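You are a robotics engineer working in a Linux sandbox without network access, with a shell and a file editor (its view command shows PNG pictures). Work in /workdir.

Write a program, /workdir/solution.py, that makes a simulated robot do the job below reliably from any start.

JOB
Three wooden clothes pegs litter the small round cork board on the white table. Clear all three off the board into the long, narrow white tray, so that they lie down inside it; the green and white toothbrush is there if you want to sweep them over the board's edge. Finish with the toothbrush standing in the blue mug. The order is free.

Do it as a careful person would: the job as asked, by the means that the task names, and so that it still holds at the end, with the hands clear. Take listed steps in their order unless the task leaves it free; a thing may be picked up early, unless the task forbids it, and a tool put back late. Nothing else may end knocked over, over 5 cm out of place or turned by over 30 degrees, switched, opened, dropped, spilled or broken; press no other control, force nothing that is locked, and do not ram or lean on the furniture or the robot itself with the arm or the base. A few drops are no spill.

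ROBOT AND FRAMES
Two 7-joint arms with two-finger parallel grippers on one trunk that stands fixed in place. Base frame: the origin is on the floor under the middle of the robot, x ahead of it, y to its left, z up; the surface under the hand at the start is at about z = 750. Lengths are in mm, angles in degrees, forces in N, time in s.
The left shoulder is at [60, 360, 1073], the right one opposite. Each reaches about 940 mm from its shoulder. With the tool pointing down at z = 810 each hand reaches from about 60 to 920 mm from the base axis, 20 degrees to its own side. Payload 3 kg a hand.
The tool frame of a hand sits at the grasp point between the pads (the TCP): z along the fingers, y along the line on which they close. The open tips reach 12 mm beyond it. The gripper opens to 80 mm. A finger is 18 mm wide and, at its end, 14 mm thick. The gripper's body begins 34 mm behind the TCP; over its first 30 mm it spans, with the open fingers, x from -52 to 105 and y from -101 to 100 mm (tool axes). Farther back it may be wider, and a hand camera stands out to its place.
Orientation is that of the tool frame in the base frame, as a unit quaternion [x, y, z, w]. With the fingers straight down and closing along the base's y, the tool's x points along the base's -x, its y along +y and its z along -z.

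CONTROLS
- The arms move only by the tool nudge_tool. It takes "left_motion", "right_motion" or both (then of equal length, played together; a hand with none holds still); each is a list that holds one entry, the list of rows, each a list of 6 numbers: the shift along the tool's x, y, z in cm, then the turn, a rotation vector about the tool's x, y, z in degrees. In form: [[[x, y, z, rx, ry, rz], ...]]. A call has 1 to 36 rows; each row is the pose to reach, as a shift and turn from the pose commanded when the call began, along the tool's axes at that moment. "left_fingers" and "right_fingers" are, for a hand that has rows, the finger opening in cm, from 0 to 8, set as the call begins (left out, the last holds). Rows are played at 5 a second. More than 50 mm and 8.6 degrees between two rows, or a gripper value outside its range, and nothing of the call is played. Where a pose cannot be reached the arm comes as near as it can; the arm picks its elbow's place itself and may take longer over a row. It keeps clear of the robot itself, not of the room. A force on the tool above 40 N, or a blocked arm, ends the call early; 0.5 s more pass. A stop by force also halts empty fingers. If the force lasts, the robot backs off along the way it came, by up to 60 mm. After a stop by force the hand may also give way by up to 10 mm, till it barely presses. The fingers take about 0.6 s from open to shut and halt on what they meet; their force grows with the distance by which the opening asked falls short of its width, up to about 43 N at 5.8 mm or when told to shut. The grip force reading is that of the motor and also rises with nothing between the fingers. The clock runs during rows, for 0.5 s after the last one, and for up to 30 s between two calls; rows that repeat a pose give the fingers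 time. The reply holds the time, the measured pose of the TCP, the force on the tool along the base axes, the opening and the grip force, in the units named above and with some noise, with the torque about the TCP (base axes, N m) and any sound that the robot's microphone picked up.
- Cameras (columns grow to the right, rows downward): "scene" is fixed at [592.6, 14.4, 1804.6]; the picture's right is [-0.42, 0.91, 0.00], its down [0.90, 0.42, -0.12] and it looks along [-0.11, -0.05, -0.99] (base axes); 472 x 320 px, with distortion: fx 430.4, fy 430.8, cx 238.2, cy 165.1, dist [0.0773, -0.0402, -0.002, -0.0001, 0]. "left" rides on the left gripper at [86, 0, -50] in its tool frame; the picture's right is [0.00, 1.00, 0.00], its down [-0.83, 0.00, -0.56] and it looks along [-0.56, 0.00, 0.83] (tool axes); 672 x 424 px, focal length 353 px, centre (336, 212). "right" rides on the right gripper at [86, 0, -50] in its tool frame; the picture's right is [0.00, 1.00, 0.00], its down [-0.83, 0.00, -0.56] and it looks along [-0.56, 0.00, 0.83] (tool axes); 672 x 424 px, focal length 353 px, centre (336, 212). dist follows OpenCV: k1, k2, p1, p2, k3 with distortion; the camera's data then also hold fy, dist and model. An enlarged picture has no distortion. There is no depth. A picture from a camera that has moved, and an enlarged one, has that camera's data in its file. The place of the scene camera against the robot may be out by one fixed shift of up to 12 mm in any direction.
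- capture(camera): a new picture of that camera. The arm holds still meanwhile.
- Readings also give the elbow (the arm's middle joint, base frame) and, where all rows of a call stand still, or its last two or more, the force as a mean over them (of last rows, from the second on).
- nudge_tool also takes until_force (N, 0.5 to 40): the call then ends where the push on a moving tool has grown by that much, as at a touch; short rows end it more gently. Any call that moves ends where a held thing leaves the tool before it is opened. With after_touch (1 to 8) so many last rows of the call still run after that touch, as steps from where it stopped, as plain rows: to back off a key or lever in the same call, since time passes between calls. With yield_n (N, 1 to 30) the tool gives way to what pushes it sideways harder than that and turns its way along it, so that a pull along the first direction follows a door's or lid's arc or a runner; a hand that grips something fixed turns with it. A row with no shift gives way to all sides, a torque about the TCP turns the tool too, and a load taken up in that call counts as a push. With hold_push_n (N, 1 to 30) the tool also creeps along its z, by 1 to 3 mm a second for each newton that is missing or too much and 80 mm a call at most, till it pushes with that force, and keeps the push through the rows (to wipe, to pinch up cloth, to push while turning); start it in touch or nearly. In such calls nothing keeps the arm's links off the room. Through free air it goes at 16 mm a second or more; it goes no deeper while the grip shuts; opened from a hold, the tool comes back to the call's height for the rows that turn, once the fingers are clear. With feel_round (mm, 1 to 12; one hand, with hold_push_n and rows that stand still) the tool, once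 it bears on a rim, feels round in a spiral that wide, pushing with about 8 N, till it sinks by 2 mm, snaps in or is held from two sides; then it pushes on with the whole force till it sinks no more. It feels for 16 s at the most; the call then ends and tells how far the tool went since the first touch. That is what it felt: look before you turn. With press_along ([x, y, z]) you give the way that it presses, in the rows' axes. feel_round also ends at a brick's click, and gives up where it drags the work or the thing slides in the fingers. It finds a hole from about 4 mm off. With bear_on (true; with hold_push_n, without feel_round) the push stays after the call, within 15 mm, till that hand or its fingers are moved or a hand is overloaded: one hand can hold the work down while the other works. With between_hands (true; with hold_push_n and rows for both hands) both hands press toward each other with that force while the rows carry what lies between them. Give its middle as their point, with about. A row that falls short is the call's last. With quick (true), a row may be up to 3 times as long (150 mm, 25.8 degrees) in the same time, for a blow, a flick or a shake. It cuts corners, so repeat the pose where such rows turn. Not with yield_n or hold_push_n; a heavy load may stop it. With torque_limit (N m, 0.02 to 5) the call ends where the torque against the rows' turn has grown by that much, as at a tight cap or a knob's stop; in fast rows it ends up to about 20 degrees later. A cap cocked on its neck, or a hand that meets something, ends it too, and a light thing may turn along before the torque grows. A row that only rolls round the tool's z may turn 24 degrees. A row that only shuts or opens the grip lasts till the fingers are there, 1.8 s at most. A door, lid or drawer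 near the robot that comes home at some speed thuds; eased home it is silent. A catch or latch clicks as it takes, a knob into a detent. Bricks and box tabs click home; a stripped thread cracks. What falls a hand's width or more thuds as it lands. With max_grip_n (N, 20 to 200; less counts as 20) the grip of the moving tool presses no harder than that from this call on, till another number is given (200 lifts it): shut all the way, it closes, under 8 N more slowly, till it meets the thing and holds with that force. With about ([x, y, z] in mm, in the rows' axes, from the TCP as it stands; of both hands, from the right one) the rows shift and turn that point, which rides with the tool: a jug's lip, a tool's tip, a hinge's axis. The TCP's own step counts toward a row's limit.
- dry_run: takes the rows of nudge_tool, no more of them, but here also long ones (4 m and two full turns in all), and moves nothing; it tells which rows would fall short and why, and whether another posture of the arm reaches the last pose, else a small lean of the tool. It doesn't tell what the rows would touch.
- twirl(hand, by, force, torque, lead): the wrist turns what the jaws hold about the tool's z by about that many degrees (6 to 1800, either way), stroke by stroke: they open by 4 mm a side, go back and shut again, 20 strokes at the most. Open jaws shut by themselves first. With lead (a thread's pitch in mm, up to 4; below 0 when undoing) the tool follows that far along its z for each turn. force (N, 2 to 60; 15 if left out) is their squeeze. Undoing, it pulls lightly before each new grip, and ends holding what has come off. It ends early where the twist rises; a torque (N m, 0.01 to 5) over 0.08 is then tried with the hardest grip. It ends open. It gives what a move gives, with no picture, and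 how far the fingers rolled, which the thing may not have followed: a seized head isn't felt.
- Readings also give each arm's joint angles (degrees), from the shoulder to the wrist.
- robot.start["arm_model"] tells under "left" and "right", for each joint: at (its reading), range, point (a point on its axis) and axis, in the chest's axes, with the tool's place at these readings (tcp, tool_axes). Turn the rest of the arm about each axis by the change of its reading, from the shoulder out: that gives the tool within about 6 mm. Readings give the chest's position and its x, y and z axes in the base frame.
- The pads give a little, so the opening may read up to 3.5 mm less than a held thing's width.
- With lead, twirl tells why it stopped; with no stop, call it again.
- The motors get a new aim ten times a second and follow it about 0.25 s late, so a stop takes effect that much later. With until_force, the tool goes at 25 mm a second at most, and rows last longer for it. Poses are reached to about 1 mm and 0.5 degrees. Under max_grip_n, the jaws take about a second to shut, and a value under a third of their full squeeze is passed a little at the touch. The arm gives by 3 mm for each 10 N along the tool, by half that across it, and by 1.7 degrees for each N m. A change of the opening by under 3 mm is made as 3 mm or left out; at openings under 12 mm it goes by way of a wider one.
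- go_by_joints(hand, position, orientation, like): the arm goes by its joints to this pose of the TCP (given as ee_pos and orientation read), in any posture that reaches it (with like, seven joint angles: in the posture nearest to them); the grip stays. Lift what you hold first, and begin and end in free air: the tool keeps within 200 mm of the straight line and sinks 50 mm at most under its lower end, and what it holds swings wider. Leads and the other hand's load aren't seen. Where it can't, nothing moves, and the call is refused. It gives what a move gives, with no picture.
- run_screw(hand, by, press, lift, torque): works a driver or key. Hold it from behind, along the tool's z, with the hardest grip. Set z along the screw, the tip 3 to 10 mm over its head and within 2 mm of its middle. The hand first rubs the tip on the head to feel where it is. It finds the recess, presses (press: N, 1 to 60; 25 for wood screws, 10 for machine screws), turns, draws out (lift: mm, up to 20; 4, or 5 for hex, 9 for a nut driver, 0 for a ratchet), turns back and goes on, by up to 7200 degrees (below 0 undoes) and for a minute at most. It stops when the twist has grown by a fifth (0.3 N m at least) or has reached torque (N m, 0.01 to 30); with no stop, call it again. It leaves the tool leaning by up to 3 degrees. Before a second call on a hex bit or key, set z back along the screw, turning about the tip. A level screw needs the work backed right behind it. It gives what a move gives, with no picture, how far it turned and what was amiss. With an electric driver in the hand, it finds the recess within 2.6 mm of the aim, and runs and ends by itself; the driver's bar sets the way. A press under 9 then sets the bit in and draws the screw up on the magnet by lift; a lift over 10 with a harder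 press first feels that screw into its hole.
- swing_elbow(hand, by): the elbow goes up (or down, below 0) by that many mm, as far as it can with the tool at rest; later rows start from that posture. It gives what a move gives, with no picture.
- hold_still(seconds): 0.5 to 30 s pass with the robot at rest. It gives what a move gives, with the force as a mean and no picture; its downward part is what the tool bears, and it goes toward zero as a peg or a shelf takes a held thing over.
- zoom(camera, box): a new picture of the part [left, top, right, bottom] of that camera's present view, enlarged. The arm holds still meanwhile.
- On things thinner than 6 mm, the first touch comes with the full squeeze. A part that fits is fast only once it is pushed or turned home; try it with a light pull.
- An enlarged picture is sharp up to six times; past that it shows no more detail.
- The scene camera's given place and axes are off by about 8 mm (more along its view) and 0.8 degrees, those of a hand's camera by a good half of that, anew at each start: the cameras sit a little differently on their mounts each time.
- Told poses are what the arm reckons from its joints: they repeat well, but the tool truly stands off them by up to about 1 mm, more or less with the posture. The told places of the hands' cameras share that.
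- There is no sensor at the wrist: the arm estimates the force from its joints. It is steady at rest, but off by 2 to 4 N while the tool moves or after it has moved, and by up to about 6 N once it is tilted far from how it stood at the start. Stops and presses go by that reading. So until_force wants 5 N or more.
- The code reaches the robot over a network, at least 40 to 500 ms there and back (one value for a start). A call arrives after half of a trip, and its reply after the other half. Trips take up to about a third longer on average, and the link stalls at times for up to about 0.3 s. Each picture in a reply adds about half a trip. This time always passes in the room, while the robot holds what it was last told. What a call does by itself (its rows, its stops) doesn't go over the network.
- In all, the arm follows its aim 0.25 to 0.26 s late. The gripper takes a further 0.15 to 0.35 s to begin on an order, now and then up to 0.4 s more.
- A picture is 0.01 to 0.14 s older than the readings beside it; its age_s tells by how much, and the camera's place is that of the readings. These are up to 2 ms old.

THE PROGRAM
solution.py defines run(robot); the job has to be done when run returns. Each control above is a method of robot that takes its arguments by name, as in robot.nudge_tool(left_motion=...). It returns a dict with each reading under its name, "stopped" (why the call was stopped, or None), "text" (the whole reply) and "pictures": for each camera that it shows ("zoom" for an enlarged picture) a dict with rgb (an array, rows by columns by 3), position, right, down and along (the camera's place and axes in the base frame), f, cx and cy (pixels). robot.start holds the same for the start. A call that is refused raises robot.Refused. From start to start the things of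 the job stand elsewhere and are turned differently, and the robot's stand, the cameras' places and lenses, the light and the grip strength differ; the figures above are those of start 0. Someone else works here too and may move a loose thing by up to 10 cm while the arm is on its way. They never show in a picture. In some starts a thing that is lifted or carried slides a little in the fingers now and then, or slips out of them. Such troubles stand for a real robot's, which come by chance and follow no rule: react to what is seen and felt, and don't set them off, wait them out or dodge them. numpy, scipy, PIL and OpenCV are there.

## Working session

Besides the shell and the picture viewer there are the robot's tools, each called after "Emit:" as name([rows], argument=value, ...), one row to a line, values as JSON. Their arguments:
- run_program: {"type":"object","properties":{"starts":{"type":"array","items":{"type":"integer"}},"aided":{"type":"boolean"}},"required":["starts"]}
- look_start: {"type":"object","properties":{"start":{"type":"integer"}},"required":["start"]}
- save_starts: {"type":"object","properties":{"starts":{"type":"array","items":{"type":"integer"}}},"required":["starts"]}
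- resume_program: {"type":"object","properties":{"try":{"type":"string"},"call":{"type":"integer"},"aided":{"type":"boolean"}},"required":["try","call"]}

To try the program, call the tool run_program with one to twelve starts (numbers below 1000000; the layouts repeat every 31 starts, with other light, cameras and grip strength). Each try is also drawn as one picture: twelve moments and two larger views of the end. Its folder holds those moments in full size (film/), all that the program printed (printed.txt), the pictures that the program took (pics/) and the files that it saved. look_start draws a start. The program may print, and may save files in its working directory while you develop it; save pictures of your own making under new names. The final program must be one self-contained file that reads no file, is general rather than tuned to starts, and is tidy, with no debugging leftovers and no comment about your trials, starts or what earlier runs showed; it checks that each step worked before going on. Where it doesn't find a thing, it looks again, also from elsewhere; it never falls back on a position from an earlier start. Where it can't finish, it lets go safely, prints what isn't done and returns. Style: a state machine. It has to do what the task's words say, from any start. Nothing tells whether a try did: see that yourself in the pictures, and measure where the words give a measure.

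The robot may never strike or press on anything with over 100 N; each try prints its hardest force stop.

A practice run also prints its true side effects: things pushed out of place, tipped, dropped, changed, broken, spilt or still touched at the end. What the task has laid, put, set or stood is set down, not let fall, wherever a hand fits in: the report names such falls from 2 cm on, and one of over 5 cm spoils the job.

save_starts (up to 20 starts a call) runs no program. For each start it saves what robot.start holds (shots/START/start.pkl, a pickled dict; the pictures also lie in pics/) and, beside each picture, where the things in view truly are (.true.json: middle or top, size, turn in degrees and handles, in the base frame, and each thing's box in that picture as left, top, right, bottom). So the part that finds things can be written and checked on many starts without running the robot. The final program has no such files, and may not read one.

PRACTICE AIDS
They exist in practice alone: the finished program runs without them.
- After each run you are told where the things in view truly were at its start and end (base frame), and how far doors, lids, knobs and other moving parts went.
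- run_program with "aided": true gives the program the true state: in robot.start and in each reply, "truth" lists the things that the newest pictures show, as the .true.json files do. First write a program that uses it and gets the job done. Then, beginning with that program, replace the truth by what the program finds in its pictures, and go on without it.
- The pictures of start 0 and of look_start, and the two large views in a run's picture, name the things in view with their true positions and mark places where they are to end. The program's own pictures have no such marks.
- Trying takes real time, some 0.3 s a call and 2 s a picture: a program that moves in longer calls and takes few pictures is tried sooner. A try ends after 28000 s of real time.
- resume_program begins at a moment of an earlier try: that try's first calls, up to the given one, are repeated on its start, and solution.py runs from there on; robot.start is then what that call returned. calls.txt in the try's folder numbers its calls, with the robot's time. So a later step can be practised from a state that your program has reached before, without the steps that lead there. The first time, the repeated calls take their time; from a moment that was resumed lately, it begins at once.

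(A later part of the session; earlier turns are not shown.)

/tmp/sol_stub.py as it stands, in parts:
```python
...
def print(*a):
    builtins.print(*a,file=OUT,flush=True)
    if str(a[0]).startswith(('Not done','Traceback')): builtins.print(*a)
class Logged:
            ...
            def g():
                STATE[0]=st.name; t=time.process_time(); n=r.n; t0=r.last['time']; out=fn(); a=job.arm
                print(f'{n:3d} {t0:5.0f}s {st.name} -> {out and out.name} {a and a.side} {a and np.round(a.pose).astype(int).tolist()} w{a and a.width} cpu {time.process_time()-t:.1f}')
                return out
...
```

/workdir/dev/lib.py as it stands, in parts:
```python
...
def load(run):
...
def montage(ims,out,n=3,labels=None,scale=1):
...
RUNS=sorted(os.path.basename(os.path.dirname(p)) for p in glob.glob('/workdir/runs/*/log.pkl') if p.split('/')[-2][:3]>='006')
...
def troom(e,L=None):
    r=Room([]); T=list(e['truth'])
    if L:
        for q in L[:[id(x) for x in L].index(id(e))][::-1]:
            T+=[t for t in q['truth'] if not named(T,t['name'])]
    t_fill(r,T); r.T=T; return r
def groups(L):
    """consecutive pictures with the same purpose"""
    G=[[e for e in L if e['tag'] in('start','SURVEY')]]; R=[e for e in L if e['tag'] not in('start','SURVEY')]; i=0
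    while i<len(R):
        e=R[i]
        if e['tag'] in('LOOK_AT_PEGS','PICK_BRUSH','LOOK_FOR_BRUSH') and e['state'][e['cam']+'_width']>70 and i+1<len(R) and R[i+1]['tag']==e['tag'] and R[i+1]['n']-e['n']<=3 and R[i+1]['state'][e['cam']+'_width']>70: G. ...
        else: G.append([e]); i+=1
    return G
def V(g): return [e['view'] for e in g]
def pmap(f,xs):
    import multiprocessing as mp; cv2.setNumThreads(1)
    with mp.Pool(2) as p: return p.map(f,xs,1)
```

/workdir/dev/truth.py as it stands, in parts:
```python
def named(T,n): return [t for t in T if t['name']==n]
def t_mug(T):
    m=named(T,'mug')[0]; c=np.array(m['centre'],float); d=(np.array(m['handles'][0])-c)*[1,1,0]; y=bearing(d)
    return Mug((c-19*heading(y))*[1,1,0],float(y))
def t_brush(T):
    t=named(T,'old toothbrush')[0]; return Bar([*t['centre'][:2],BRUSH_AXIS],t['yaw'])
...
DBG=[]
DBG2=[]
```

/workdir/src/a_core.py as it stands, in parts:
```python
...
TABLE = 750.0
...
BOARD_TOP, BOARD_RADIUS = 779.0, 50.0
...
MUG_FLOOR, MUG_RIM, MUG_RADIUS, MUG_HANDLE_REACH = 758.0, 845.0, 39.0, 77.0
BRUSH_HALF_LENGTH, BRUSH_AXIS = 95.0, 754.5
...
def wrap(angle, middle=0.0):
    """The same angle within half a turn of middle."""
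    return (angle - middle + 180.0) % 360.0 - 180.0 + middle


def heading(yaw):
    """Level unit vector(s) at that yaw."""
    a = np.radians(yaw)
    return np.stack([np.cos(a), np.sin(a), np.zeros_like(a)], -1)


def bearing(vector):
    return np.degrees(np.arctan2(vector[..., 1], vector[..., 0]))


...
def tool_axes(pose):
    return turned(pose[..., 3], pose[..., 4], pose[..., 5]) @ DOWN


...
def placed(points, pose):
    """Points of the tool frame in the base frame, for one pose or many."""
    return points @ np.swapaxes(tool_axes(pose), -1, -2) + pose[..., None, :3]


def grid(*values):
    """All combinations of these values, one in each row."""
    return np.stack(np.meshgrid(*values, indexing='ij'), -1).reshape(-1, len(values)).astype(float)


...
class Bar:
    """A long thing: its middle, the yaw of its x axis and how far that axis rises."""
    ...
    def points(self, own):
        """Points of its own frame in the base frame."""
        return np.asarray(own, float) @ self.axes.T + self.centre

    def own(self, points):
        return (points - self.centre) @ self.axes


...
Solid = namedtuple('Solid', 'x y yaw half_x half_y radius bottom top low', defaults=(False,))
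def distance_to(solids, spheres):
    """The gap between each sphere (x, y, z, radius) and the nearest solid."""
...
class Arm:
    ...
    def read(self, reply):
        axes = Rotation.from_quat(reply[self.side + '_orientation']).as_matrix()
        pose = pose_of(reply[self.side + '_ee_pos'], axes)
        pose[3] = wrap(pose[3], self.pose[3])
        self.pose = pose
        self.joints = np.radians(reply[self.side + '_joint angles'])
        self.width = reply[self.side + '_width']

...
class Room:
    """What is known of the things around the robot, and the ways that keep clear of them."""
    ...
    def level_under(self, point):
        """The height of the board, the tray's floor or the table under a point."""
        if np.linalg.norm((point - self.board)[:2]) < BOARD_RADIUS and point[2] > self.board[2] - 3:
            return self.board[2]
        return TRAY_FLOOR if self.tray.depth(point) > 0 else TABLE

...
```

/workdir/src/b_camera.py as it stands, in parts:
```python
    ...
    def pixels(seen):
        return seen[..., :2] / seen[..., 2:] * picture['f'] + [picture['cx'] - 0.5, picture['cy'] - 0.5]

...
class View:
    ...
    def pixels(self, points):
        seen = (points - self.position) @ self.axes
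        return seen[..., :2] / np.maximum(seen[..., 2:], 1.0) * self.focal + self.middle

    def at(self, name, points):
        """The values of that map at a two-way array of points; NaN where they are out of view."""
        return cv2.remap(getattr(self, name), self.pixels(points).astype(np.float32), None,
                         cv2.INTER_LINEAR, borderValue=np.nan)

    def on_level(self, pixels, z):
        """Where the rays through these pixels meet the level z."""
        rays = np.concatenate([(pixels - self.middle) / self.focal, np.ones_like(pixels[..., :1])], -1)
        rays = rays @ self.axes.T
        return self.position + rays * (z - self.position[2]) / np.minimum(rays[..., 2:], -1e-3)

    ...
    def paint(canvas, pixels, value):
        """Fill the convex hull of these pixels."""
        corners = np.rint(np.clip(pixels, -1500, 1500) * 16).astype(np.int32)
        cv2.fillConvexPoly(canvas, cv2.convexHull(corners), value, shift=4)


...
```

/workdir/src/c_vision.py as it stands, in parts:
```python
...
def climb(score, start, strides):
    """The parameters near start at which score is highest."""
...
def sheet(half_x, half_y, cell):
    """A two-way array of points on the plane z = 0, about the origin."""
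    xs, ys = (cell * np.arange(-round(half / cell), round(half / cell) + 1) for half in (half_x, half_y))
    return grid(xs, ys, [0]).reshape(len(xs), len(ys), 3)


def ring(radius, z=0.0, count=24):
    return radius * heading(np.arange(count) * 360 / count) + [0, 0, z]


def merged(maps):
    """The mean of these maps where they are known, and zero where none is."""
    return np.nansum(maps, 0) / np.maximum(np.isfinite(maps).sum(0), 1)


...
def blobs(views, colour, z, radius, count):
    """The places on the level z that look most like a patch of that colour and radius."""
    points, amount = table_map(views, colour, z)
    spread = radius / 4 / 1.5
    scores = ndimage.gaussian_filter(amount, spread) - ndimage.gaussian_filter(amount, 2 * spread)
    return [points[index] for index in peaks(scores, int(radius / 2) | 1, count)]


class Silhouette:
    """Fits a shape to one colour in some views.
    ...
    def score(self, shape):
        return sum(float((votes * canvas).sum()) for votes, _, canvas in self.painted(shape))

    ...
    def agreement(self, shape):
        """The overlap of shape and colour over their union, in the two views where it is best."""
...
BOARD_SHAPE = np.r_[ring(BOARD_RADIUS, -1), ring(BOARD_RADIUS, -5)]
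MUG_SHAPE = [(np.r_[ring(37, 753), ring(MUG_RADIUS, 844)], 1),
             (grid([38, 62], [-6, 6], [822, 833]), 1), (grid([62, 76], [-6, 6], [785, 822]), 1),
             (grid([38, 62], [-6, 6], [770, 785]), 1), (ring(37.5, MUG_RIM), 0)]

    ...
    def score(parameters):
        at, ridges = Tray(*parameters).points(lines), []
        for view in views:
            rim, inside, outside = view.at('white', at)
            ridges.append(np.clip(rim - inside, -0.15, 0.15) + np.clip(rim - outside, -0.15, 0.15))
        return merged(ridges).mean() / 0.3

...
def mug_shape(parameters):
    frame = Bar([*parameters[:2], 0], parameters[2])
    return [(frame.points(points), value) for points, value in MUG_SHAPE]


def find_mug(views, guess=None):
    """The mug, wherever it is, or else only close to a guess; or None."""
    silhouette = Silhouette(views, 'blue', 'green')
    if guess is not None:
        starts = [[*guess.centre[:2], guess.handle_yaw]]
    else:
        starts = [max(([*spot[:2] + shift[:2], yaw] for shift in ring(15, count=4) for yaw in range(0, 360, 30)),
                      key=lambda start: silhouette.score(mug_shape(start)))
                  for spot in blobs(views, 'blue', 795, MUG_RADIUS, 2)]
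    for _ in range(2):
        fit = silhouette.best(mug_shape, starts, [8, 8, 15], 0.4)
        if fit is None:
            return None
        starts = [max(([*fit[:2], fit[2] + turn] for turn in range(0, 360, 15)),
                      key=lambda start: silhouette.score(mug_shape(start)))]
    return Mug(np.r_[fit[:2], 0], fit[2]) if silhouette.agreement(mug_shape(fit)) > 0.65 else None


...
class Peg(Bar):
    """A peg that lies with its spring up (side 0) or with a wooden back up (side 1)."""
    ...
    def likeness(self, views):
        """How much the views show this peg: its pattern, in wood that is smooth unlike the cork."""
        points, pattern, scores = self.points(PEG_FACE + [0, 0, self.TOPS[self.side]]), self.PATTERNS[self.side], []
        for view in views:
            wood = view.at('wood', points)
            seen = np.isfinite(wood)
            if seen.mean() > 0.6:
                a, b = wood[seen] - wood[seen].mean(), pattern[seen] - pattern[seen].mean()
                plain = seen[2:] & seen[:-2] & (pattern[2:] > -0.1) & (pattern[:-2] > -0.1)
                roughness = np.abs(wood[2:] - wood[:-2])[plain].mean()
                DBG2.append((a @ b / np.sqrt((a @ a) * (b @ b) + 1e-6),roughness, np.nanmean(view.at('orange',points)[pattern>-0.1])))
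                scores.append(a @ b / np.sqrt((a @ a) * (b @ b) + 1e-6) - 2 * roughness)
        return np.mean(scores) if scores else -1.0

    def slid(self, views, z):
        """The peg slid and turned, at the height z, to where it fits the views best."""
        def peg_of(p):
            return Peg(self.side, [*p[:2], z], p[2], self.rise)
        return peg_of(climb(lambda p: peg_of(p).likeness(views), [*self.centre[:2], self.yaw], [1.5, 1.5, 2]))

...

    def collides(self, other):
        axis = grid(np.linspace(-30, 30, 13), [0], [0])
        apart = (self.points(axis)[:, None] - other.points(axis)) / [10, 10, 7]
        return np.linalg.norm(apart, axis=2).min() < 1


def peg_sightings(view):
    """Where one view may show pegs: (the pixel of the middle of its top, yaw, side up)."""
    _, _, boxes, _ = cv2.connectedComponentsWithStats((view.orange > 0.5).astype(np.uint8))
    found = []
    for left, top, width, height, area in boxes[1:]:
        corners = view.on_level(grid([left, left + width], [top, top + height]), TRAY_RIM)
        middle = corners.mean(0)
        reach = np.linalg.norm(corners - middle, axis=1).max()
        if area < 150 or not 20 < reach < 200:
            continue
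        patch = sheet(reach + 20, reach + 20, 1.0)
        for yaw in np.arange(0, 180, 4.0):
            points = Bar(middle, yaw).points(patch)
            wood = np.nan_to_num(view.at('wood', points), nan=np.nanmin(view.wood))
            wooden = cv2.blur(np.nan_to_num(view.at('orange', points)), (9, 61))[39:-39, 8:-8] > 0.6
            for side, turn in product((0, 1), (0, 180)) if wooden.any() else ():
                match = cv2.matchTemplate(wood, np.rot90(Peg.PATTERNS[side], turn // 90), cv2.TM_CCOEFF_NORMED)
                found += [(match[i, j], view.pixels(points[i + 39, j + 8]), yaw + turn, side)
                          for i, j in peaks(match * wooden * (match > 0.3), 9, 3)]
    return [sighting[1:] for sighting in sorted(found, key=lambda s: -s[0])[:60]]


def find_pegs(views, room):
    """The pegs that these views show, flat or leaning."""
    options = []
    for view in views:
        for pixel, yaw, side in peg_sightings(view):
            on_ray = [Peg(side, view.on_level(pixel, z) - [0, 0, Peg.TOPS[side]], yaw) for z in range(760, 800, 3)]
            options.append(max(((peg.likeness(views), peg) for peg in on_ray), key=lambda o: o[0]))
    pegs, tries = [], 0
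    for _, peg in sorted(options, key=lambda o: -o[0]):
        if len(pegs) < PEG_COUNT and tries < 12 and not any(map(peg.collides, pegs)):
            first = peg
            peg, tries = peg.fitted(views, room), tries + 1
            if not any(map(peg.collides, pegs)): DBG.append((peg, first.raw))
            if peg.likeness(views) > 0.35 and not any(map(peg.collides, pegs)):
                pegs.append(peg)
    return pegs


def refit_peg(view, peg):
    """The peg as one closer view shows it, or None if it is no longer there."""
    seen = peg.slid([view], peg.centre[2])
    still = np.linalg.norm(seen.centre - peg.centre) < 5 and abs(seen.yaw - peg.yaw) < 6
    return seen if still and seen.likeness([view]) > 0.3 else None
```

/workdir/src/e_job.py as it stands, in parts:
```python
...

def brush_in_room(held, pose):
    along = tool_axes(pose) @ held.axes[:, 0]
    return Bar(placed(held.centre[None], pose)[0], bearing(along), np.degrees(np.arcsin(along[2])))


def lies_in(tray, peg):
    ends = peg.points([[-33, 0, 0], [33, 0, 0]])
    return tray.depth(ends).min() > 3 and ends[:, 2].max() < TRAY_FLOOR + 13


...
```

View /workdir/view/m.png

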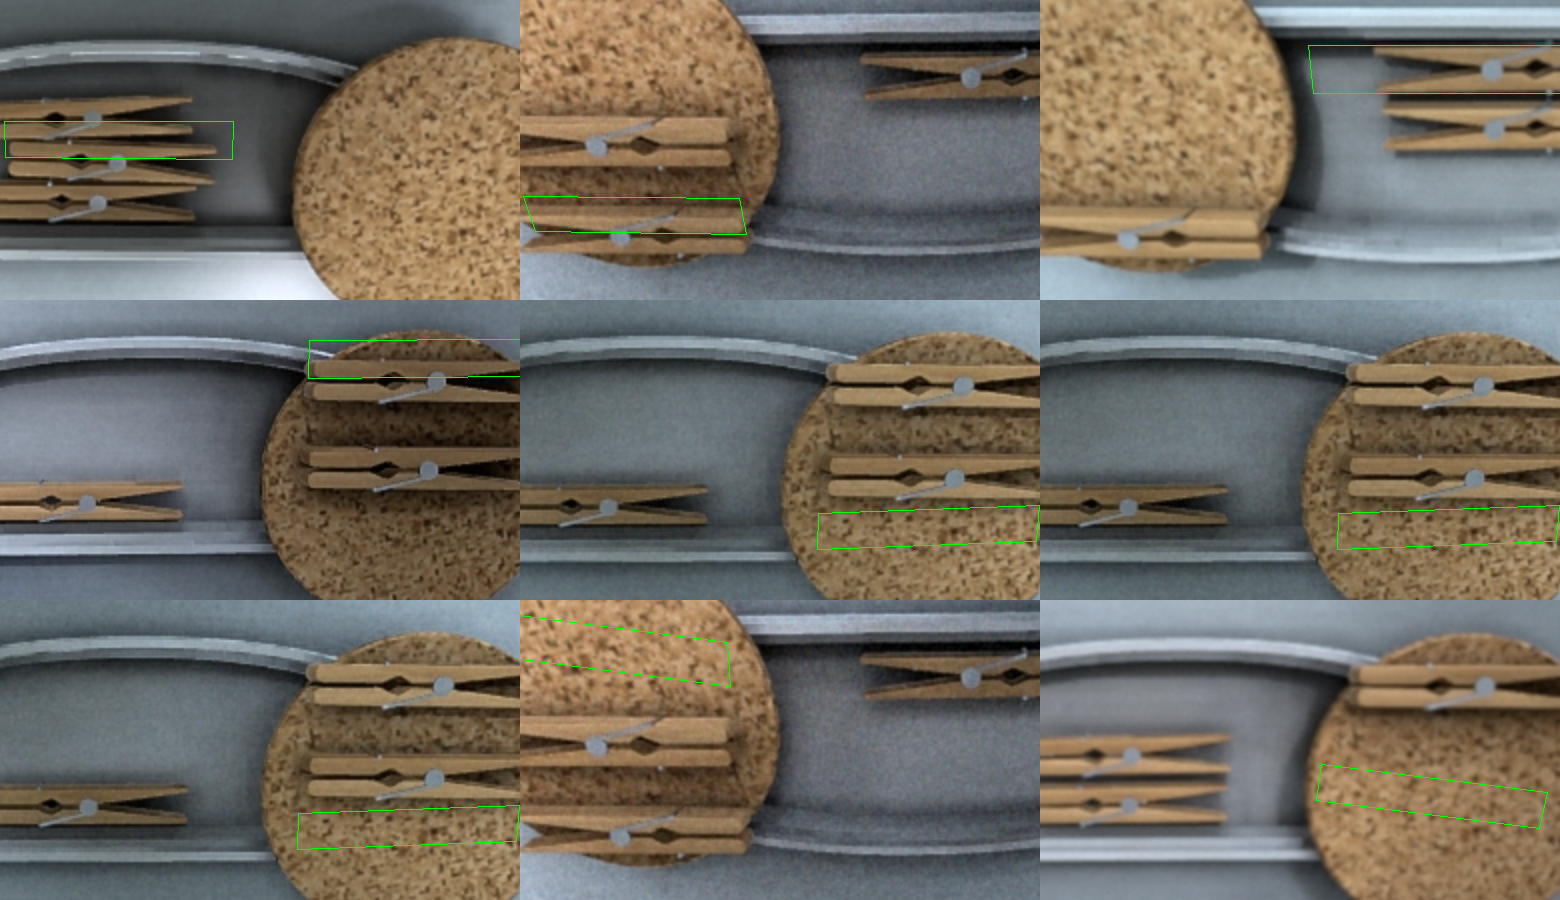

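```bash
cd /workdir && python - <<'E'
s=open('src/c_vision.py').read()
s=s.replace("""            wood = view.at('wood', points)
            seen = np.isfinite(wood)
""","""            wood, light = view.at('wood', points), view.at('light', points)
            seen = np.isfinite(wood)
""")
s=s.replace("roughness = np.abs(wood[2:] - wood[:-2])[plain].mean()","roughness = np.abs(light[2:] - light[:-2])[plain].mean()")
i=s.index("    def collides"); j=s.index("def peg_sightings")
s=s[:i]+'''    def covered(self, views, others):
        """The share of its top that these other pegs already account for."""
        shares = []
        for view in views:
            own, *rest = (view.pixels(peg.points([[-36, -6, 5], [36, -6, 5], [36, 6, 5], [-36, 6, 5]])).astype(np.float32)
                          for peg in (self, *others))
            shares.append(sum(cv2.intersectConvexConvex(own, top)[0] for top in rest) / (cv2.contourArea(own) + 1))
        return np.mean(shares)


'''+s[j:]
s=s.replace("not any(map(peg.collides, pegs))","peg.covered(views, pegs) < 0.35")
open('src/c_vision.py','w').write(s)
s=open('src/a_core.py').read()
s=s.replace(" < BOARD_RADIUS and point[2] > self.board[2] - 3:"," < BOARD_RADIUS:")
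open('src/a_core.py','w').write(s)
E
cd dev; cat >> t_peg2.py <<'E'
def cork(run):
    L=load(run); g=[g for g in groups(L) if g[0]['tag']=='LOOK_AT_PEGS']; r=troom(g[-1][-1],L); DBG2.clear()
    for yaw in range(0,180,30): Peg(1,r.board-[0,0,6],yaw).likeness(V(g[-1]))
    c=np.array(DBG2)[:,1]; DBG2.clear(); r=troom(g[0][-1],L)
    for p in r.pegs: Peg(0,p.centre,p.yaw).likeness(V(g[0]))
    return [c.min(),c.mean(),np.array(DBG2)[:,1].mean()]
np.set_printoptions(precision=3); print(np.array(pmap(cork,RUNS)).T)
E
python t_peg2.py
```

```text
178
[[  0.04   0.37   0.02   0.83   0.   784.     0.  ]
 [  0.18   0.42   0.02   0.95   0.   784.     0.  ]
 [  0.59   0.65   0.03   0.99   0.   784.     0.  ]
 [  0.68   0.74   0.12   1.     0.   784.     0.  ]
 [  0.73   0.77   0.16   1.     0.   784.     0.  ]]
[[  0.6    0.68   0.02   0.96   0.   758.     0.  ]
 [  0.72   0.78   0.02   0.98   0.   758.     0.  ]
 [  0.81   0.86   0.03   0.99   0.   758.     0.  ]
 [  0.84   0.89   0.04   1.     0.   758.     0.  ]
 [  0.86   0.9    0.05   1.     0.   758.     0.  ]]
278
[[  0.43   0.52   0.04   0.76   1.   799.08  51.63]
 [  0.42   0.51   0.05   0.79   1.   792.2   52.18]
 [  0.35   0.44   0.04   0.96   1.   785.2    0.  ]
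 [  0.33   0.45   0.06   0.95   1.   802.49  34.27]
 [  0.33   0.45   0.06   0.96   0.   784.     0.  ]
 [  0.33   0.45   0.06   0.96   0.   784.     0.  ]
 [  0.33   0.46   0.07   0.96   0.   784.     0.  ]
 [  0.32   0.46   0.07   0.96   0.   784.     0.  ]
 [  0.32   0.42   0.05   0.72   0.   787.03 -16.32]
 [  0.32   0.42   0.05   0.97   0.   784.     0.  ]
 [  0.32   0.42   0.05   0.97   0.   784.     0.  ]
 [  0.32   0.42   0.05   0.97   0.   784.     0.  ]
 [  0.32   0.42   0.05   0.97   0.   784.     0.  ]
 [  0.31   0.42   0.05   0.75   0.   789.61 -19.56]
 [  0.31   0.39   0.04   0.68   0.   787.23 -10.33]]
[[0.104 0.088 0.083 0.105 0.097 0.107 0.088 0.069 0.09  0.073 0.076 0.095 0.115 0.095]
 [0.111 0.093 0.099 0.115 0.104 0.11  0.101 0.084 0.104 0.083 0.078 0.101 0.119 0.105]
 [0.029 0.027 0.042 0.032 0.039 0.038 0.036 0.025 0.086 0.039 0.021 0.036 0.053 0.059]]
```

```bash
cd /workdir/dev; cat > t_peg.py <<'E'
from lib import *
import lib
def err(p,r):
    q=min(r.pegs,key=lambda q:np.linalg.norm(q.centre-p.centre)); return np.round([*q.own(p.centre),wrap(p.yaw-q.yaw),p.rise],1)
def f(run):
    L=load(run); out=run+' '; last=[]; H=[]; W=[]; S=[]; F=[]
    for g in [g for g in groups(L) if g[0]['tag'] in('LOOK_AT_PEGS','PICK_PEG')]:
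        r=troom(g[-1],L); t=time.time(); DBG.clear()
        if g[0]['tag']=='PICK_PEG':
            p=min(last,key=lambda p:np.linalg.norm((p.centre-g[0]['pose'][:3])[:2])); q=refit_peg(g[0]['view'],p); H.append([*err(q,r)[[0,1,3]],10*q.likeness(V(g))] if q else [99]*4); continue
        lib.PEG_COUNT=4; last=find_pegs(V(g),r); W.append(np.abs([err(p,r) for p in last[:3]]).max(0)); S.append(min(p.likeness(V(g)) for p in last[:3])); F.append(last[3].likeness(V(g)) if len(last)>3 else len(last))
    return out+f"worst {np.max(W,0)} least {min(S):.2f} 4th {np.round(F,2).tolist()} hover {np.abs(H).max(0)[:3]} {np.min(H,0)[3]/10:.2f} {time.time()-t:.1f}s"
print('\n'.join(pmap(f,sys.argv[1:] or RUNS)))
E
python t_peg.py
```

```text
006_start3 worst [0.7 0.8 0.  0.4 0. ] least 0.57 4th [3, 3, 3, 3] hover [0.1 1.4 0.8] 0.52 1.9s
006_start30 worst [0.9 0.5 0.  0.8 0. ] least 0.59 4th [3, 3, 3, 3] hover [0.9 0.9 0.6] 0.57 2.1s
007_start0 worst [1.1 1.9 0.  0.9 0. ] least 0.50 4th [3.0, 3.0, 0.35, 3.0] hover [0.6 0.8 0.8] 0.43 2.2s
007_start1 worst [1.8 1.  0.  0.6 0. ] least 0.54 4th [3.0, 0.42, 0.43, 3.0] hover [1.  1.4 0.9] 0.51 1.9s
007_start13 worst [1.7 1.3 0.  0.7 0. ] least 0.38 4th [3, 3, 3, 3] hover [1.5 0.4 0.6] 0.45 2.0s
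007_start15 worst [0.8 0.6 0.  0.5 0. ] least 0.57 4th [3, 3, 3, 3] hover [0.2 1.  1.2] 0.45 1.8s
007_start16 worst [1.2 1.2 0.  0.5 0. ] least 0.60 4th [3, 3, 3, 3] hover [1.3 1.9 0.3] 0.51 1.9s
007_start17 worst [0.9 1.5 0.  0.6 0. ] least 0.55 4th [3, 3, 3, 3] hover [0.3 0.9 0.5] 0.31 2.1s
007_start19 worst [1.3 2.6 0.  1.1 0. ] least 0.55 4th [3, 3, 3, 3] hover [0.8 2.8 1.4] 0.47 1.8s
007_start2 worst [3.  1.  0.  0.6 0. ] least 0.66 4th [3, 3, 3, 3] hover [1.1 1.  1.3] 0.53 1.7s
007_start28 worst [0.6 0.8 0.  0.4 0. ] least 0.67 4th [3, 3, 3, 3] hover [0.6 1.1 1.1] 0.52 2.1s
007_start4 worst [1.3 0.9 0.  1.  0. ] least 0.52 4th [3, 3, 3, 3] hover [0.9 2.2 0.7] 0.39 2.0s
007_start5 worst [1.5 1.2 0.  0.7 0. ] least 0.53 4th [3, 3, 3, 3] hover [0.9 1.2 0.6] 0.41 1.7s
007_start6 worst [0.7 1.8 0.  0.7 0. ] least 0.51 4th [3, 3, 3, 3] hover [1.  2.  0.9] 0.43 2.0s
```

```bash
cd /workdir/dev; cat > t_hov.py <<'E'
from lib import *
def f(run):
    L=load(run); out=[]; st=[]
    G=groups(L)
    for k,g in enumerate(G):
        if g[0]['tag']!='PICK_PEG': continue
        r=troom(g[0],L); e=g[0]; p=min(r.pegs,key=lambda p:np.linalg.norm((p.centre-e['pose'][:3])[:2])); p=Peg(0,p.centre,p.yaw)
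        q=p.slid(V(g),784); s=p.slid(V(G[k-1]),784); R=tool_axes(e['pose'])
        out.append([*((q.centre-p.centre)@R)[:2],*((s.centre-p.centre)@R)[:2]])
    return np.mean(out,0)
A=np.array(pmap(f,RUNS)); print(A.T); print(A.mean(0),A.std(0))
E
python t_hov.py
```

```text
[[ 0.9 -0.4  0.6  0.9  0.2  0.8  1.3  0.4  2.7  0.7  0.9  1.4  0.6  1.6]
 [-0.  -0.6 -0.2  0.7  0.7  0.  -0.9  0.1  0.6  0.3  0.5  0.8 -0.4  0.1]
 [-0.  -0.3  0.7  0.6  0.3  0.3 -0.6 -0.5  2.2  0.1  0.1 -0.  -0.7  1.3]
 [-0.6 -0.3 -0.5  0.5  0.4 -0.4 -1.1 -0.7  0.3  0.3  0.   0.4 -1.  -0.2]]
[ 0.9  0.1  0.3 -0.2] [0.7 0.5 0.8 0.5]
```

```bash
cd /workdir/dev; cat > v6.py <<'E'
from lib import *
import warnings; warnings.simplefilter('ignore')
G=[];W=[];M=[]
S=sheet(110,14,0.25)
for run in RUNS:
    L=load(run)
    for g in groups(L):
        if g[0]['tag']=='PICK_BRUSH' and len(g)==2:
            for e in g:
                if named(e['truth'],'old toothbrush'):
                    b=t_brush(e['truth']); a=e['view'].at('green',b.points(S))
                    if np.isfinite(a[150:500]).all() and a.mean()!=0:
                        c=np.array(ndimage.center_of_mass(np.nan_to_num(a)[100:520]))+[100,0]
                        if abs(c[1]-56)>20: continue
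                        G.append((c-[440,56])/4); b2=Bar(b.points([0,(c[1]-56)/4,0]),b.yaw); w=e['view'].at('light',b2.points(S)); W.append((e['view'].at('green',b2.points(S)),w-np.nanmedian(w)))
        if g[0]['tag'] in('STAND_BRUSH','LOOK_FOR_BRUSH') and named(g[0]['truth'],'mug') and g[0]['pose'][4]>-20: M.append((Silhouette(V(g),'blue','green'),t_mug(g[0]['truth'])))
print(len(G),np.mean(G,0),np.std(G,0))
g,w=np.nanmean(W,0)
print('widths',[(x,round(float(g[440+4*x].sum()/4),1)) for x in (-72,-70,-69,-68,-67,-66,-60,-50,-40,-30,-20,-10,-3,0,1,2,3,4,5)])
print(np.round(w[440+4*35:440+4*55].mean(0)[::4]*100)); print(np.round(w[440+4*65:440+4*90].mean(0)[::4]*100))
montage([g.T*255,128+w.T*250],'m.png',1)
def shape(p,m):
    f=Bar(m.centre,m.handle_yaw); r0,r1,ri,zr,hw,x1,x2,z0,z1,z2,z3,r2=p
    return [(f.points(P),v) for P,v in [(np.r_[ring(r0,751),ring(r2,760),ring(r1,844)],1),(grid([38,x1],[-hw,hw],[z2,z3]),1),(grid([x1,x2],[-hw,hw],[z1,z2]),1),(grid([38,x1],[-hw,hw],[z0,z1]),1),(ring(ri,zr),0)]]
sc=lambda p:sum(s.score(shape(p,m)) for s,m in M)
p=[34,39,37.5,845,6,62,76,770,785,822,833,37]
for k in range(2): p=climb(sc,p,[2,1,1,2,2,4,3,4,4,4,4,2]); print(p,np.mean([s.agreement(shape(p,m)) for s,m in M]))
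E
python v6.py
```

```text
80 [-36.    0.2] [1.4 0.7]
widths [(-72, 0.8), (-70, 5.8), (-69, 8.9), (-68, 11.8), (-67, 13.1), (-66, 13.7), (-60, 13.8), (-50, 14.2), (-40, 14.1), (-30, 14.2), (-20, 13.3), (-10, 11.9), (-3, 10.6), (0, 5.7), (1, 3.1), (2, 1.2), (3, 0.3), (4, 0.1), (5, 0.0)]
[ 17.  17.  16.  14.  12.   9.   5.   1.  -4.  -4.   7.  22.  31.  33.  33.  32.  28.  17.  -0. -12. -11.  -7.  -2.   3.   7.  10.  12.  13.  14.]
[  9.   7.   5.   1.  -3.  -7.  -8.  -4.   1.   0.  -5.  -6.  -6.  -9. -13. -13. -10. -10. -10.  -7.  -7. -12. -16. -16. -12.  -8.  -4.  -0.   3.]
[ 33.3  38.8  39.7 848.9   5.2  61.8  71.1 769.5 784.1 825.  835.   33.2] 0.6007326726491252
[ 33.3  38.8  39.7 848.9   5.2  61.7  71.1 769.9 784.1 825.  835.   33.2] 0.6007220083847642
```

View /workdir/view/m.png

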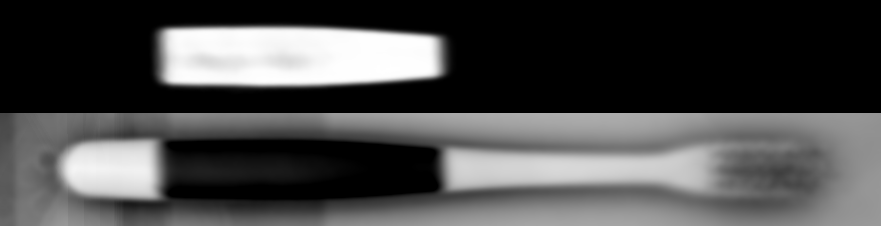

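```bash
cd /workdir/dev; cat > v7.py <<'E'
from lib import *
ims=[];lab=[]
for run in RUNS[2:8]:
    L=load(run)
    for g in [g for g in groups(L) if g[0]['tag'] in('STAND_BRUSH','LOOK_FOR_BRUSH') and named(g[0]['truth'],'mug') and g[0]['pose'][4]>-20][-2:]:
        v=g[0]['view']; m=t_mug(g[0]['truth']); sh=mug_shape([*m.centre[:2],m.handle_yaw]); c=np.zeros(v.blue.shape,np.uint8)
        for P,val in sh: v.paint(c,v.pixels(P),val)
        im=v.rgb/np.percentile(v.rgb,90)*170; im[...,2]+=np.nan_to_num(v.blue)*120; im=cv2.resize(np.clip(im,0,255).astype(np.uint8),None,fx=2,fy=2)
        cv2.drawContours(im,cv2.findContours(cv2.resize(c,None,fx=2,fy=2),cv2.RETR_LIST,1)[0],-1,(255,255,0),1)
        p=(v.pixels(m.centre+[0,0,810])*2).astype(int)+400; ims.append(cv2.copyMakeBorder(im,400,400,400,400,0)[p[1]-165:p[1]+165,p[0]-190:p[0]+190]); 
        f=find_mug(V(g)); lab.append(f"{Silhouette(V(g),'blue','green').agreement(sh):.2f} {f and np.round([*(f.centre-m.centre)[:2],wrap(f.handle_yaw-m.handle_yaw)],1)}")
montage(ims,'m.png',4,lab)
E
python v7.py
```

```text
(no output)
```

View /workdir/view/m.png

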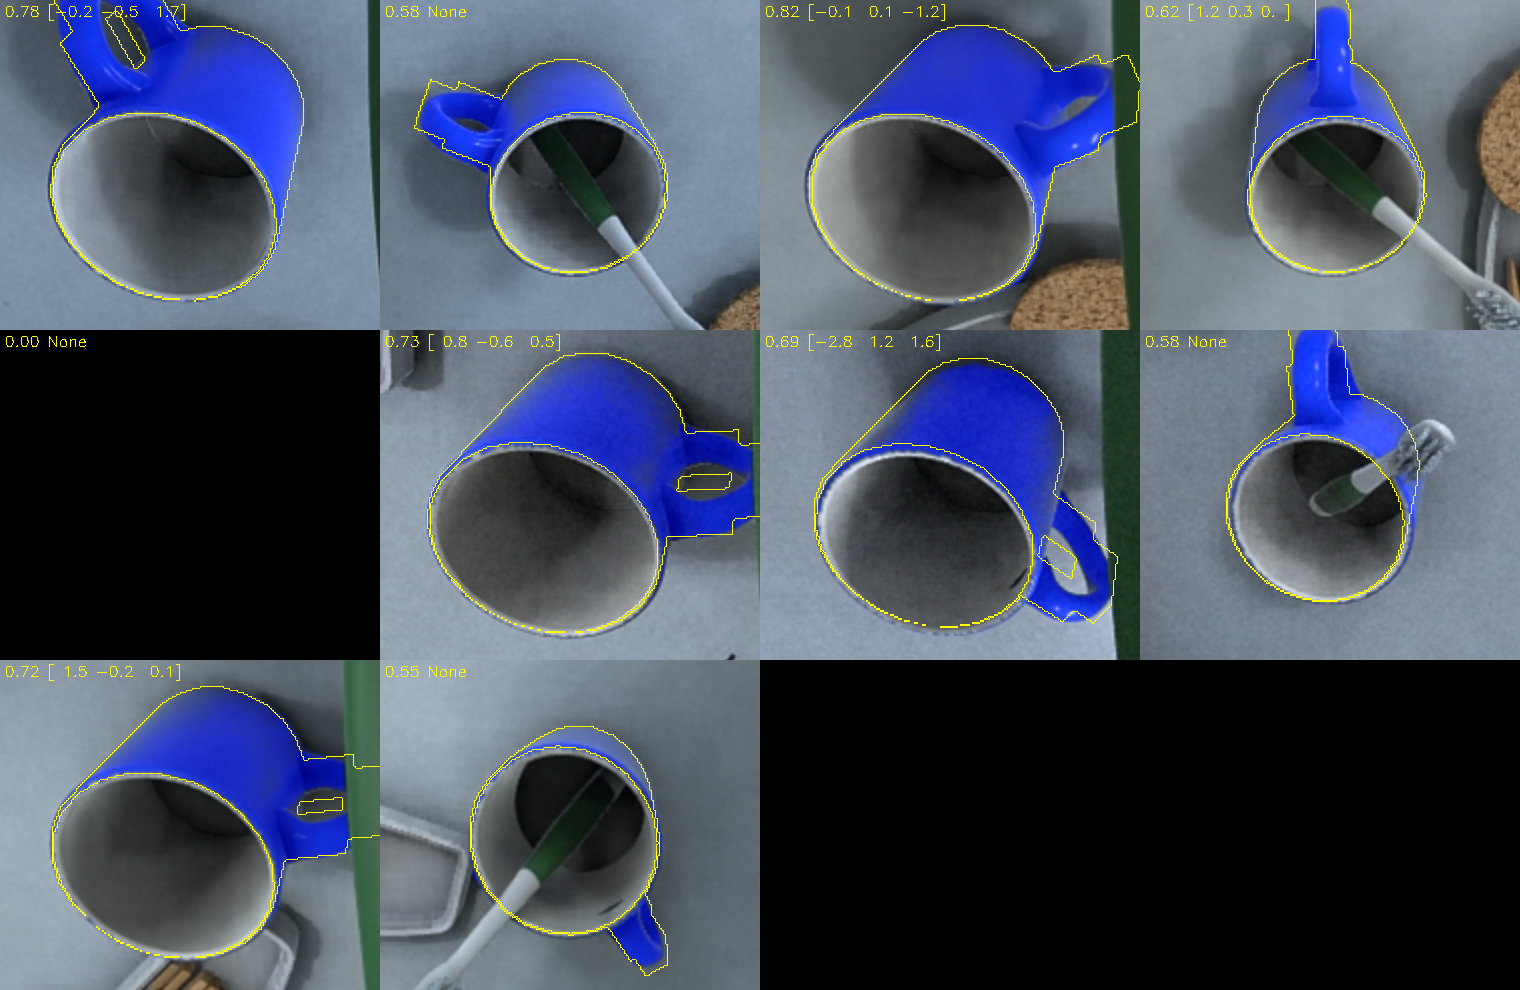

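```bash
cd /workdir && python - <<'E'
s=open('src/c_vision.py').read()
s=s.replace("""MUG_SHAPE = [(np.r_[ring(37, 753), ring(MUG_RADIUS, 844)], 1),
             (grid([38, 62], [-6, 6], [822, 833]), 1), (grid([62, 76], [-6, 6], [785, 822]), 1),
             (grid([38, 62], [-6, 6], [770, 785]), 1), (ring(37.5, MUG_RIM), 0)]""","""MUG_SHAPE = [(np.r_[ring(35, 754), ring(MUG_RADIUS, 844)], 1),
             (grid([38, 62], [-5, 5], [824, 834]), 1), (grid([62, 72], [-5, 5], [785, 824]), 1),
             (grid([38, 62], [-5, 5], [771, 784]), 1), (ring(38.5, MUG_RIM + 1), 0)]""")
s=s.replace("[8, 8, 15], 0.4)","[8, 8, 15], 0.3)").replace("mug_shape(fit)) > 0.65","mug_shape(fit)) > 0.5")
s=s.replace("""    return seen if still and seen.likeness([view]) > 0.3 else None
""","""    if not still or seen.likeness([view]) < 0.25:
        return None
    return Peg(peg.side, (seen.centre + peg.centre) / 2, (seen.yaw + peg.yaw) / 2, peg.rise)
""").replace('"""The peg as one closer view shows it, or None','"""The peg, corrected by one closer view, or None')
s+='''

# ---------------------------------------------------------------- the toothbrush

# The green band of the handle, in the brush's frame, whose x runs from the handle to the head.
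BAND = np.concatenate([ring(1, count=12)[:, [2, 0, 1]] * [1, half_width, half_height] + [x, 0, 0]
                       for x, half_width, half_height in ((-69.5, 6.6, 4.4), (-45, 7, 4.5), (-25, 6.7, 4.4), (0, 5.1, 3.7))])
BAND_MIDDLE = -35.0


def band_shape(brush):
    return [(brush.points(BAND), 1)]


def brush_at(band_middle, yaw, rise=0.0):
    return Bar(Bar(band_middle, yaw, rise).points([-BAND_MIDDLE, 0, 0]), yaw, rise)


def band_sightings(views, room):
    """Where the band may be: green streaks, at the heights that all views bear out best."""
    heights, found = grid(*[np.arange(BRUSH_AXIS, 930, 6)] * 2), []
    for view in views:
        count, labels, boxes, middles = cv2.connectedComponentsWithStats((view.green > 0.5).astype(np.uint8))
        for label in np.flatnonzero(boxes[1:, 4] > 60) + 1:
            spread = np.argwhere(labels == label)[:, ::-1] - middles[label]
            along = np.linalg.eigh(spread.T @ spread)[1][:, 1]
            a, b = (view.on_level(middles[label] + along * end(spread @ along), z[:, None])
                    for end, z in zip((min, max), heights.T))
            line = np.linspace(a, b, 9, axis=1)[:, 1:-1]
            length = np.linalg.norm(b - a, axis=1)
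            score = sum(np.nan_to_num(other.at('green', line) - 0.3).mean(1) for other in views)
            score -= (heights.mean(1) - TABLE) / 1000 + np.abs(length - 70) / np.where(length > 70, 20, 150)
            i = score.argmax()
            middle, direction = (a[i] + b[i]) / 2, (b[i] - a[i]) / length[i]
            if distance_to(room.bystanders, np.r_[middle, 0]) > 0:
                found.append((score[i], middle, bearing(direction), np.degrees(np.arcsin(direction[2]))))
    kept = []
    for _, *sighting in sorted(found, key=lambda s: -s[0]):
        if len(kept) < 3 and all(np.linalg.norm(sighting[0] - other[0]) > 25 for other in kept):
            kept.append(sighting)
    return kept


def neck_contrast(views, brush):
    """From -1 to 1: how much brighter than its surroundings the place of the neck is."""
    axis, ridges = brush.points(grid(np.linspace(32, 64, 12), [0], [0])), []
    for view in views:
        aside = np.cross(brush.axes[:, 0], brush.centre - view.position)
        lines = axis + np.array([0, 6.5, -6.5])[:, None, None] * aside / np.linalg.norm(aside)
        neck, one_side, other_side = view.at('light', lines)
        ridges.append(np.clip((neck - np.maximum(one_side, other_side)) / 0.12, -1, 1))
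    return merged(ridges).mean()


def find_brush(views, room):
    """The toothbrush, lying, leaning or standing; or None."""
    silhouette, options = Silhouette(views, 'green', 'blue'), []
    starts = band_sightings(views, room)
    if room.brush is not None:
        starts.append((room.brush.points([BAND_MIDDLE, 0, 0]), room.brush.yaw, room.brush.rise))
    for (middle, yaw, rise), flip in product(starts, (1, -1)):
        start = [*middle, yaw + 90 * (1 - flip), rise * flip]
        fit = silhouette.fit(lambda p: band_shape(brush_at(p[:3], *p[3:])), start, [5, 5, 5, 4, 6])
        options.append((brush_at(fit[:3], *fit[3:]), 0.0))
        fit = silhouette.fit(lambda p: band_shape(brush_at([*p[:2], BRUSH_AXIS], p[2])), [*middle[:2], start[3]], [5, 5, 4])
        options.append((brush_at([*fit[:2], BRUSH_AXIS], fit[2]), 0.1))
    best, best_merit = None, 0.0
    for brush, bonus in options:
        agreement = silhouette.agreement(band_shape(brush))
        merit = agreement + 0.3 * neck_contrast(views, brush) + bonus
        DBG.append((round(agreement,2), round(neck_contrast(views, brush),2), np.round([*brush.centre, brush.yaw, brush.rise])))
        lowest = brush.centre[2] - BRUSH_HALF_LENGTH * abs(brush.axes[2, 0])
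        if agreement > 0.5 and lowest > TABLE - 15 and merit > best_merit:
            best, best_merit = brush, merit
    return best


def brush_in_room(held, pose):
    along = tool_axes(pose) @ held.axes[:, 0]
    return Bar(placed(held.centre[None], pose)[0], bearing(along), np.degrees(np.arcsin(along[2])))


def refit_held(view, pose, held):
    """The brush in the tool's frame as the hand's own view shows it, slid or swung; or None."""
    gripped = held.own(np.array([0.0, 0.0, 6.0]))[0]

    def held_of(parameters):
        slide, sink, swing = parameters
        about = Bar(held.points([gripped, 0, sink]), held.yaw, held.rise + swing)
        return Bar(about.points([slide - gripped, 0, 0]), about.yaw, about.rise)

    fit = Silhouette([view], 'green', 'blue').best(lambda p: band_shape(brush_in_room(held_of(p), pose)),
                                                   [[0, 0, swing] for swing in (0, 25, -25)], [5, 2, 5], 0.7)
    return None if fit is None else held_of(fit)


# ---------------------------------------------------------------- what else stands on the table

# The spray bottle's green collar, its white head, and its green trigger and nozzle.
SPRAYER_SHAPE = [(np.r_[ring(16, 955), ring(16, 972)] + [3, 0, 0], 1), (grid([-36, 55], [-13, 13], [988, 1018]), 0),
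                 (np.r_[grid([-42, -36], [-6, 6], [952]), grid([-44, -28], [-6, 6], [992])], 1),
                 (grid([-55, -39], [-9, 9], [998, 1018]), 1)]
JUG_RADIUS, JUG_RIM = 58.0, 895.0


def find_sprayer(views):
    def shape(parameters):
        frame = Bar([*parameters[:2], 0], parameters[2])
        return [(frame.points(points), value) for points, value in SPRAYER_SHAPE]

    silhouette = Silhouette(views, 'green', 'blue')
    starts = [max(([*(nozzle + 47 * heading(yaw))[:2], yaw] for yaw in range(0, 360, 10)),
                  key=lambda start: silhouette.score(shape(start)))
              for nozzle in blobs(views, 'green', 1008, 12, 8)]
    starts = sorted(starts, key=lambda start: -silhouette.score(shape(start)))[:2]
    fit = silhouette.best(shape, starts, [4, 4, 10], 0.4)
    return None if fit is None else [Solid(*fit, 30, 4, 33, 0, 1028)]


def find_dispenser(views):
    """The water dispenser and its taps, from the red and the blue tap."""
    for hot, cold in product(blobs(views, 'red', 948, 20, 2), blobs(views, 'blue', 948, 20, 8)):
        if abs(np.linalg.norm(hot - cold) - 103) < 12 and abs(bearing(hot - cold) - 90) < 20:
            x, y, _ = (hot + cold) / 2
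            return [Solid(x + 155, y, 0, 146, 141, 12, 0, 1145), Solid(x + 5, y, 0, 15, 65, 20, 890, 1040)]
    return None


def table_bounds(views):
    """The x of the table's front edge, and the y at which it meets the wall on the right."""
    points = sheet(250, 450, 2.0) + [420, -400, TABLE]
    lights = [view.at('light', points) for view in views]
    rises = merged([np.clip(light[4:] - light[:-4], -0.3, 0.3) for light in lights])
    front = points[2:-2, 0, 0][rises[:, 200:].mean(1).argmax()]
    grooves = merged([np.clip(light[:, 10:] + light[:, :-10] - 2 * light[:, 5:-5], -0.3, 0.3) for light in lights])
    wall = points[0, 5:-5, 1][grooves[points[:, 0, 0] > front].mean(0).argmax()]
    return front, wall
'''
open('src/c_vision.py','w').write(s)
s=open('src/e_job.py').read()
i=s.index("def brush_in_room"); j=s.index("def lies_in"); s=s[:i]+s[j:]
open('src/e_job.py','w').write(s)
E
cd dev; cat > t_sur.py <<'E'
from lib import *
import warnings; warnings.simplefilter('ignore')
def f(run):
    L=load(run); g=groups(L)[0]; v=V(g); r=troom(g[-1],L); t=time.time()
    b=named(r.T,'spray bottle')[0]['centre']; p=named(r.T,'blue cold water paddle'); p=p[0]['centre'] if p else [0,0]
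    s=find_sprayer(v); d=find_dispenser(v); fr,w=table_bounds(v); m=find_mug(v); R=Room([]); R.bystanders+=s or []; br=find_brush(v,R)
    out=f"{run:12} spr {s and np.round([s[0].x-b[0],s[0].y-b[1],wrap(s[0].yaw+20)])} disp {d and np.round([d[0].x-p[0]-140,d[0].y-p[1]-49])} front {fr-p[0]} wall {w-p[1]} mug {m and np.round([*(m.centre-r.mug.centre)[:2],wrap(m.handle_yaw-r.mug.handle_yaw)],1)} brush {br and np.round([*r.brush.own(br.centre),wrap(br.yaw-r.brush.yaw),br.rise],1)} {time.time()-t:.1f}s"
    rs=np.arange(45,75,1.); P=np.array([ring(q,0,72) for q in rs]); prof=[]
    for z in (885,890,895,900):
        A=np.array([x.at('white',P+[b[0]+5,b[1]-129,z]) for x in v]); prof.append(np.nanmean(np.clip(A[:,2:-2]*2-A[:,4:]-A[:,:-4],-.1,.1),(0,2)))
    return out,prof
R=pmap(f,RUNS); print('\n'.join(r[0] for r in R)); print(np.arange(47,73)); print(np.round(np.nanmean([r[1] for r in R],0)*1000).astype(int))
E
python t_sur.py
```

```text
006_start3   spr [ 1. -1. -1.] disp [ 3. -5.] front -550.0 wall -982.0 mug [ 1.  -0.7 -0.9] brush [ 1.6 -1.7  0.  -0.3  0. ] 1.6s
006_start30  spr [-1. -2. -1.] disp [3. 3.] front -548.0 wall -986.0 mug [ 4.1 -2.5  0.9] brush [-5.2  1.6  0.   0.5  0. ] 1.6s
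007_start0   spr [2. 1. 1.] disp [-5.  3.] front -550.0 wall -980.0 mug [ 0.7 -1.1  1.3] brush [ 0.3 -2.7  0.  -0.3  0. ] 1.7s
007_start1   spr [-0. -0.  0.] disp [-1.  3.] front -554.0 wall -978.0 mug [-0.8  1.5 -0.2] brush [-1.3 -0.8  0.   0.4  0. ] 1.6s
007_start13  spr [ 4. -0.  1.] disp [-1.  3.] front -550.0 wall -986.0 mug [-0.6 -1.1 -0.1] brush [-2.9 -1.8  0.   0.2  0. ] 1.6s
007_start15  spr [ 0. -1. -1.] disp [5. 3.] front -550.0 wall -982.0 mug [ 1.3 -0.8  1.5] brush [3.6 0.  0.  0.5 0. ] 1.7s
007_start16  spr [1. 0. 0.] disp [-5.  3.] front -550.0 wall -978.0 mug [1.  3.9 1.1] brush [-0.6  3.1  0.   0.   0. ] 1.5s
007_start17  spr [1. 1. 0.] disp [5. 3.] front -552.0 wall -978.0 mug [0.1 1.2 0.4] brush [-4.7  5.2 27.7  3.4 23.5] 1.5s
007_start19  spr [-1.  1. -2.] disp [901. 403.] front 348.0 wall -580.0 mug [-1.1  1.1 -0.3] brush [-0.3  0.3  0.  -0.   0. ] 1.7s
007_start2   spr [-2. -1. -1.] disp [3. 9.] front -550.0 wall -980.0 mug [-1.2  4.6  2.6] brush [ 0.5 -0.2  0.  -0.4  0. ] 1.5s
007_start28  spr [ 0. -1. -0.] disp [3. 1.] front -552.0 wall -980.0 mug [-1.3  0.6 -1.2] brush [-0.8 -0.2  0.   0.4  0. ] 1.5s
007_start4   spr [-2. -2.  0.] disp [3. 1.] front -552.0 wall -982.0 mug [-0.1 -1.5 -0.7] brush [-1.4  0.6  0.   0.4  0. ] 1.4s
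007_start5   spr [-1. -2.  3.] disp [7. 3.] front -550.0 wall -984.0 mug [-1.6  0.8 -0.4] brush [-1.1  0.7  0.8 -0.4 -8.7] 1.6s
007_start6   spr [-0. -2. -1.] disp [-1.  1.] front -552.0 wall -982.0 mug [-2.  -1.4  0.7] brush [ 2.  -0.6  0.   0.2  0. ] 1.7s
[47 48 49 50 51 52 53 54 55 56 57 58 59 60 61 62 63 64 65 66 67 68 69 70 71 72]
[[ 0 -2 -3 -2 -1 -1 -3 -3 -2 -2 -1 -1  0  0 -1 -1  0  0  0 -1 -1  0  1 -1 -1 -1]
 [ 1  3  1 -2 -3 -3 -3 -2 -2 -2 -3 -2  0  1  0  0  1  2  2  0 -2 -2 -1  0  1 -1]
 [ 0  1 -1 -2 -2 -2 -3 -4 -3 -2 -2 -2 -1  0  0  1  2  2  1  0 -1 -2 -1  0 -2 -3]
 [ 2  2  1 -1 -3 -4 -4 -5 -4 -4 -2  0 -1 -2  0  0 -1 -1  0 -1  0 -1 -3 -3 -2 -1]]
```

```bash
cd /workdir/dev; cat > v8.py <<'E'
from lib import *
import warnings; warnings.simplefilter('ignore')
def f(run):
    L=load(run); g=groups(L)[0]; v=V(g); r=troom(g[-1],L); b=named(r.T,'spray bottle')[0]['centre']; o=[]
    for z in (750,880,890,895,900):
        A=[x.at('white',sheet(110,130,1.)+[b[0]+5,b[1]-140,z]) for x in v]
        o.append(merged([np.clip(a-cv2.GaussianBlur(a,(11,11),2.5),-.05,.05) for a in A]))
    return o
R=np.array(pmap(f,RUNS)); M=R.mean(0)
montage([128+m*8000 for m in M]+[128+m*2500 for m in R[:10,3]],'m.png',5,[750,880,890,895,900]+RUNS[:10],1.2)
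E
python v8.py
```

```text
(no output)
```

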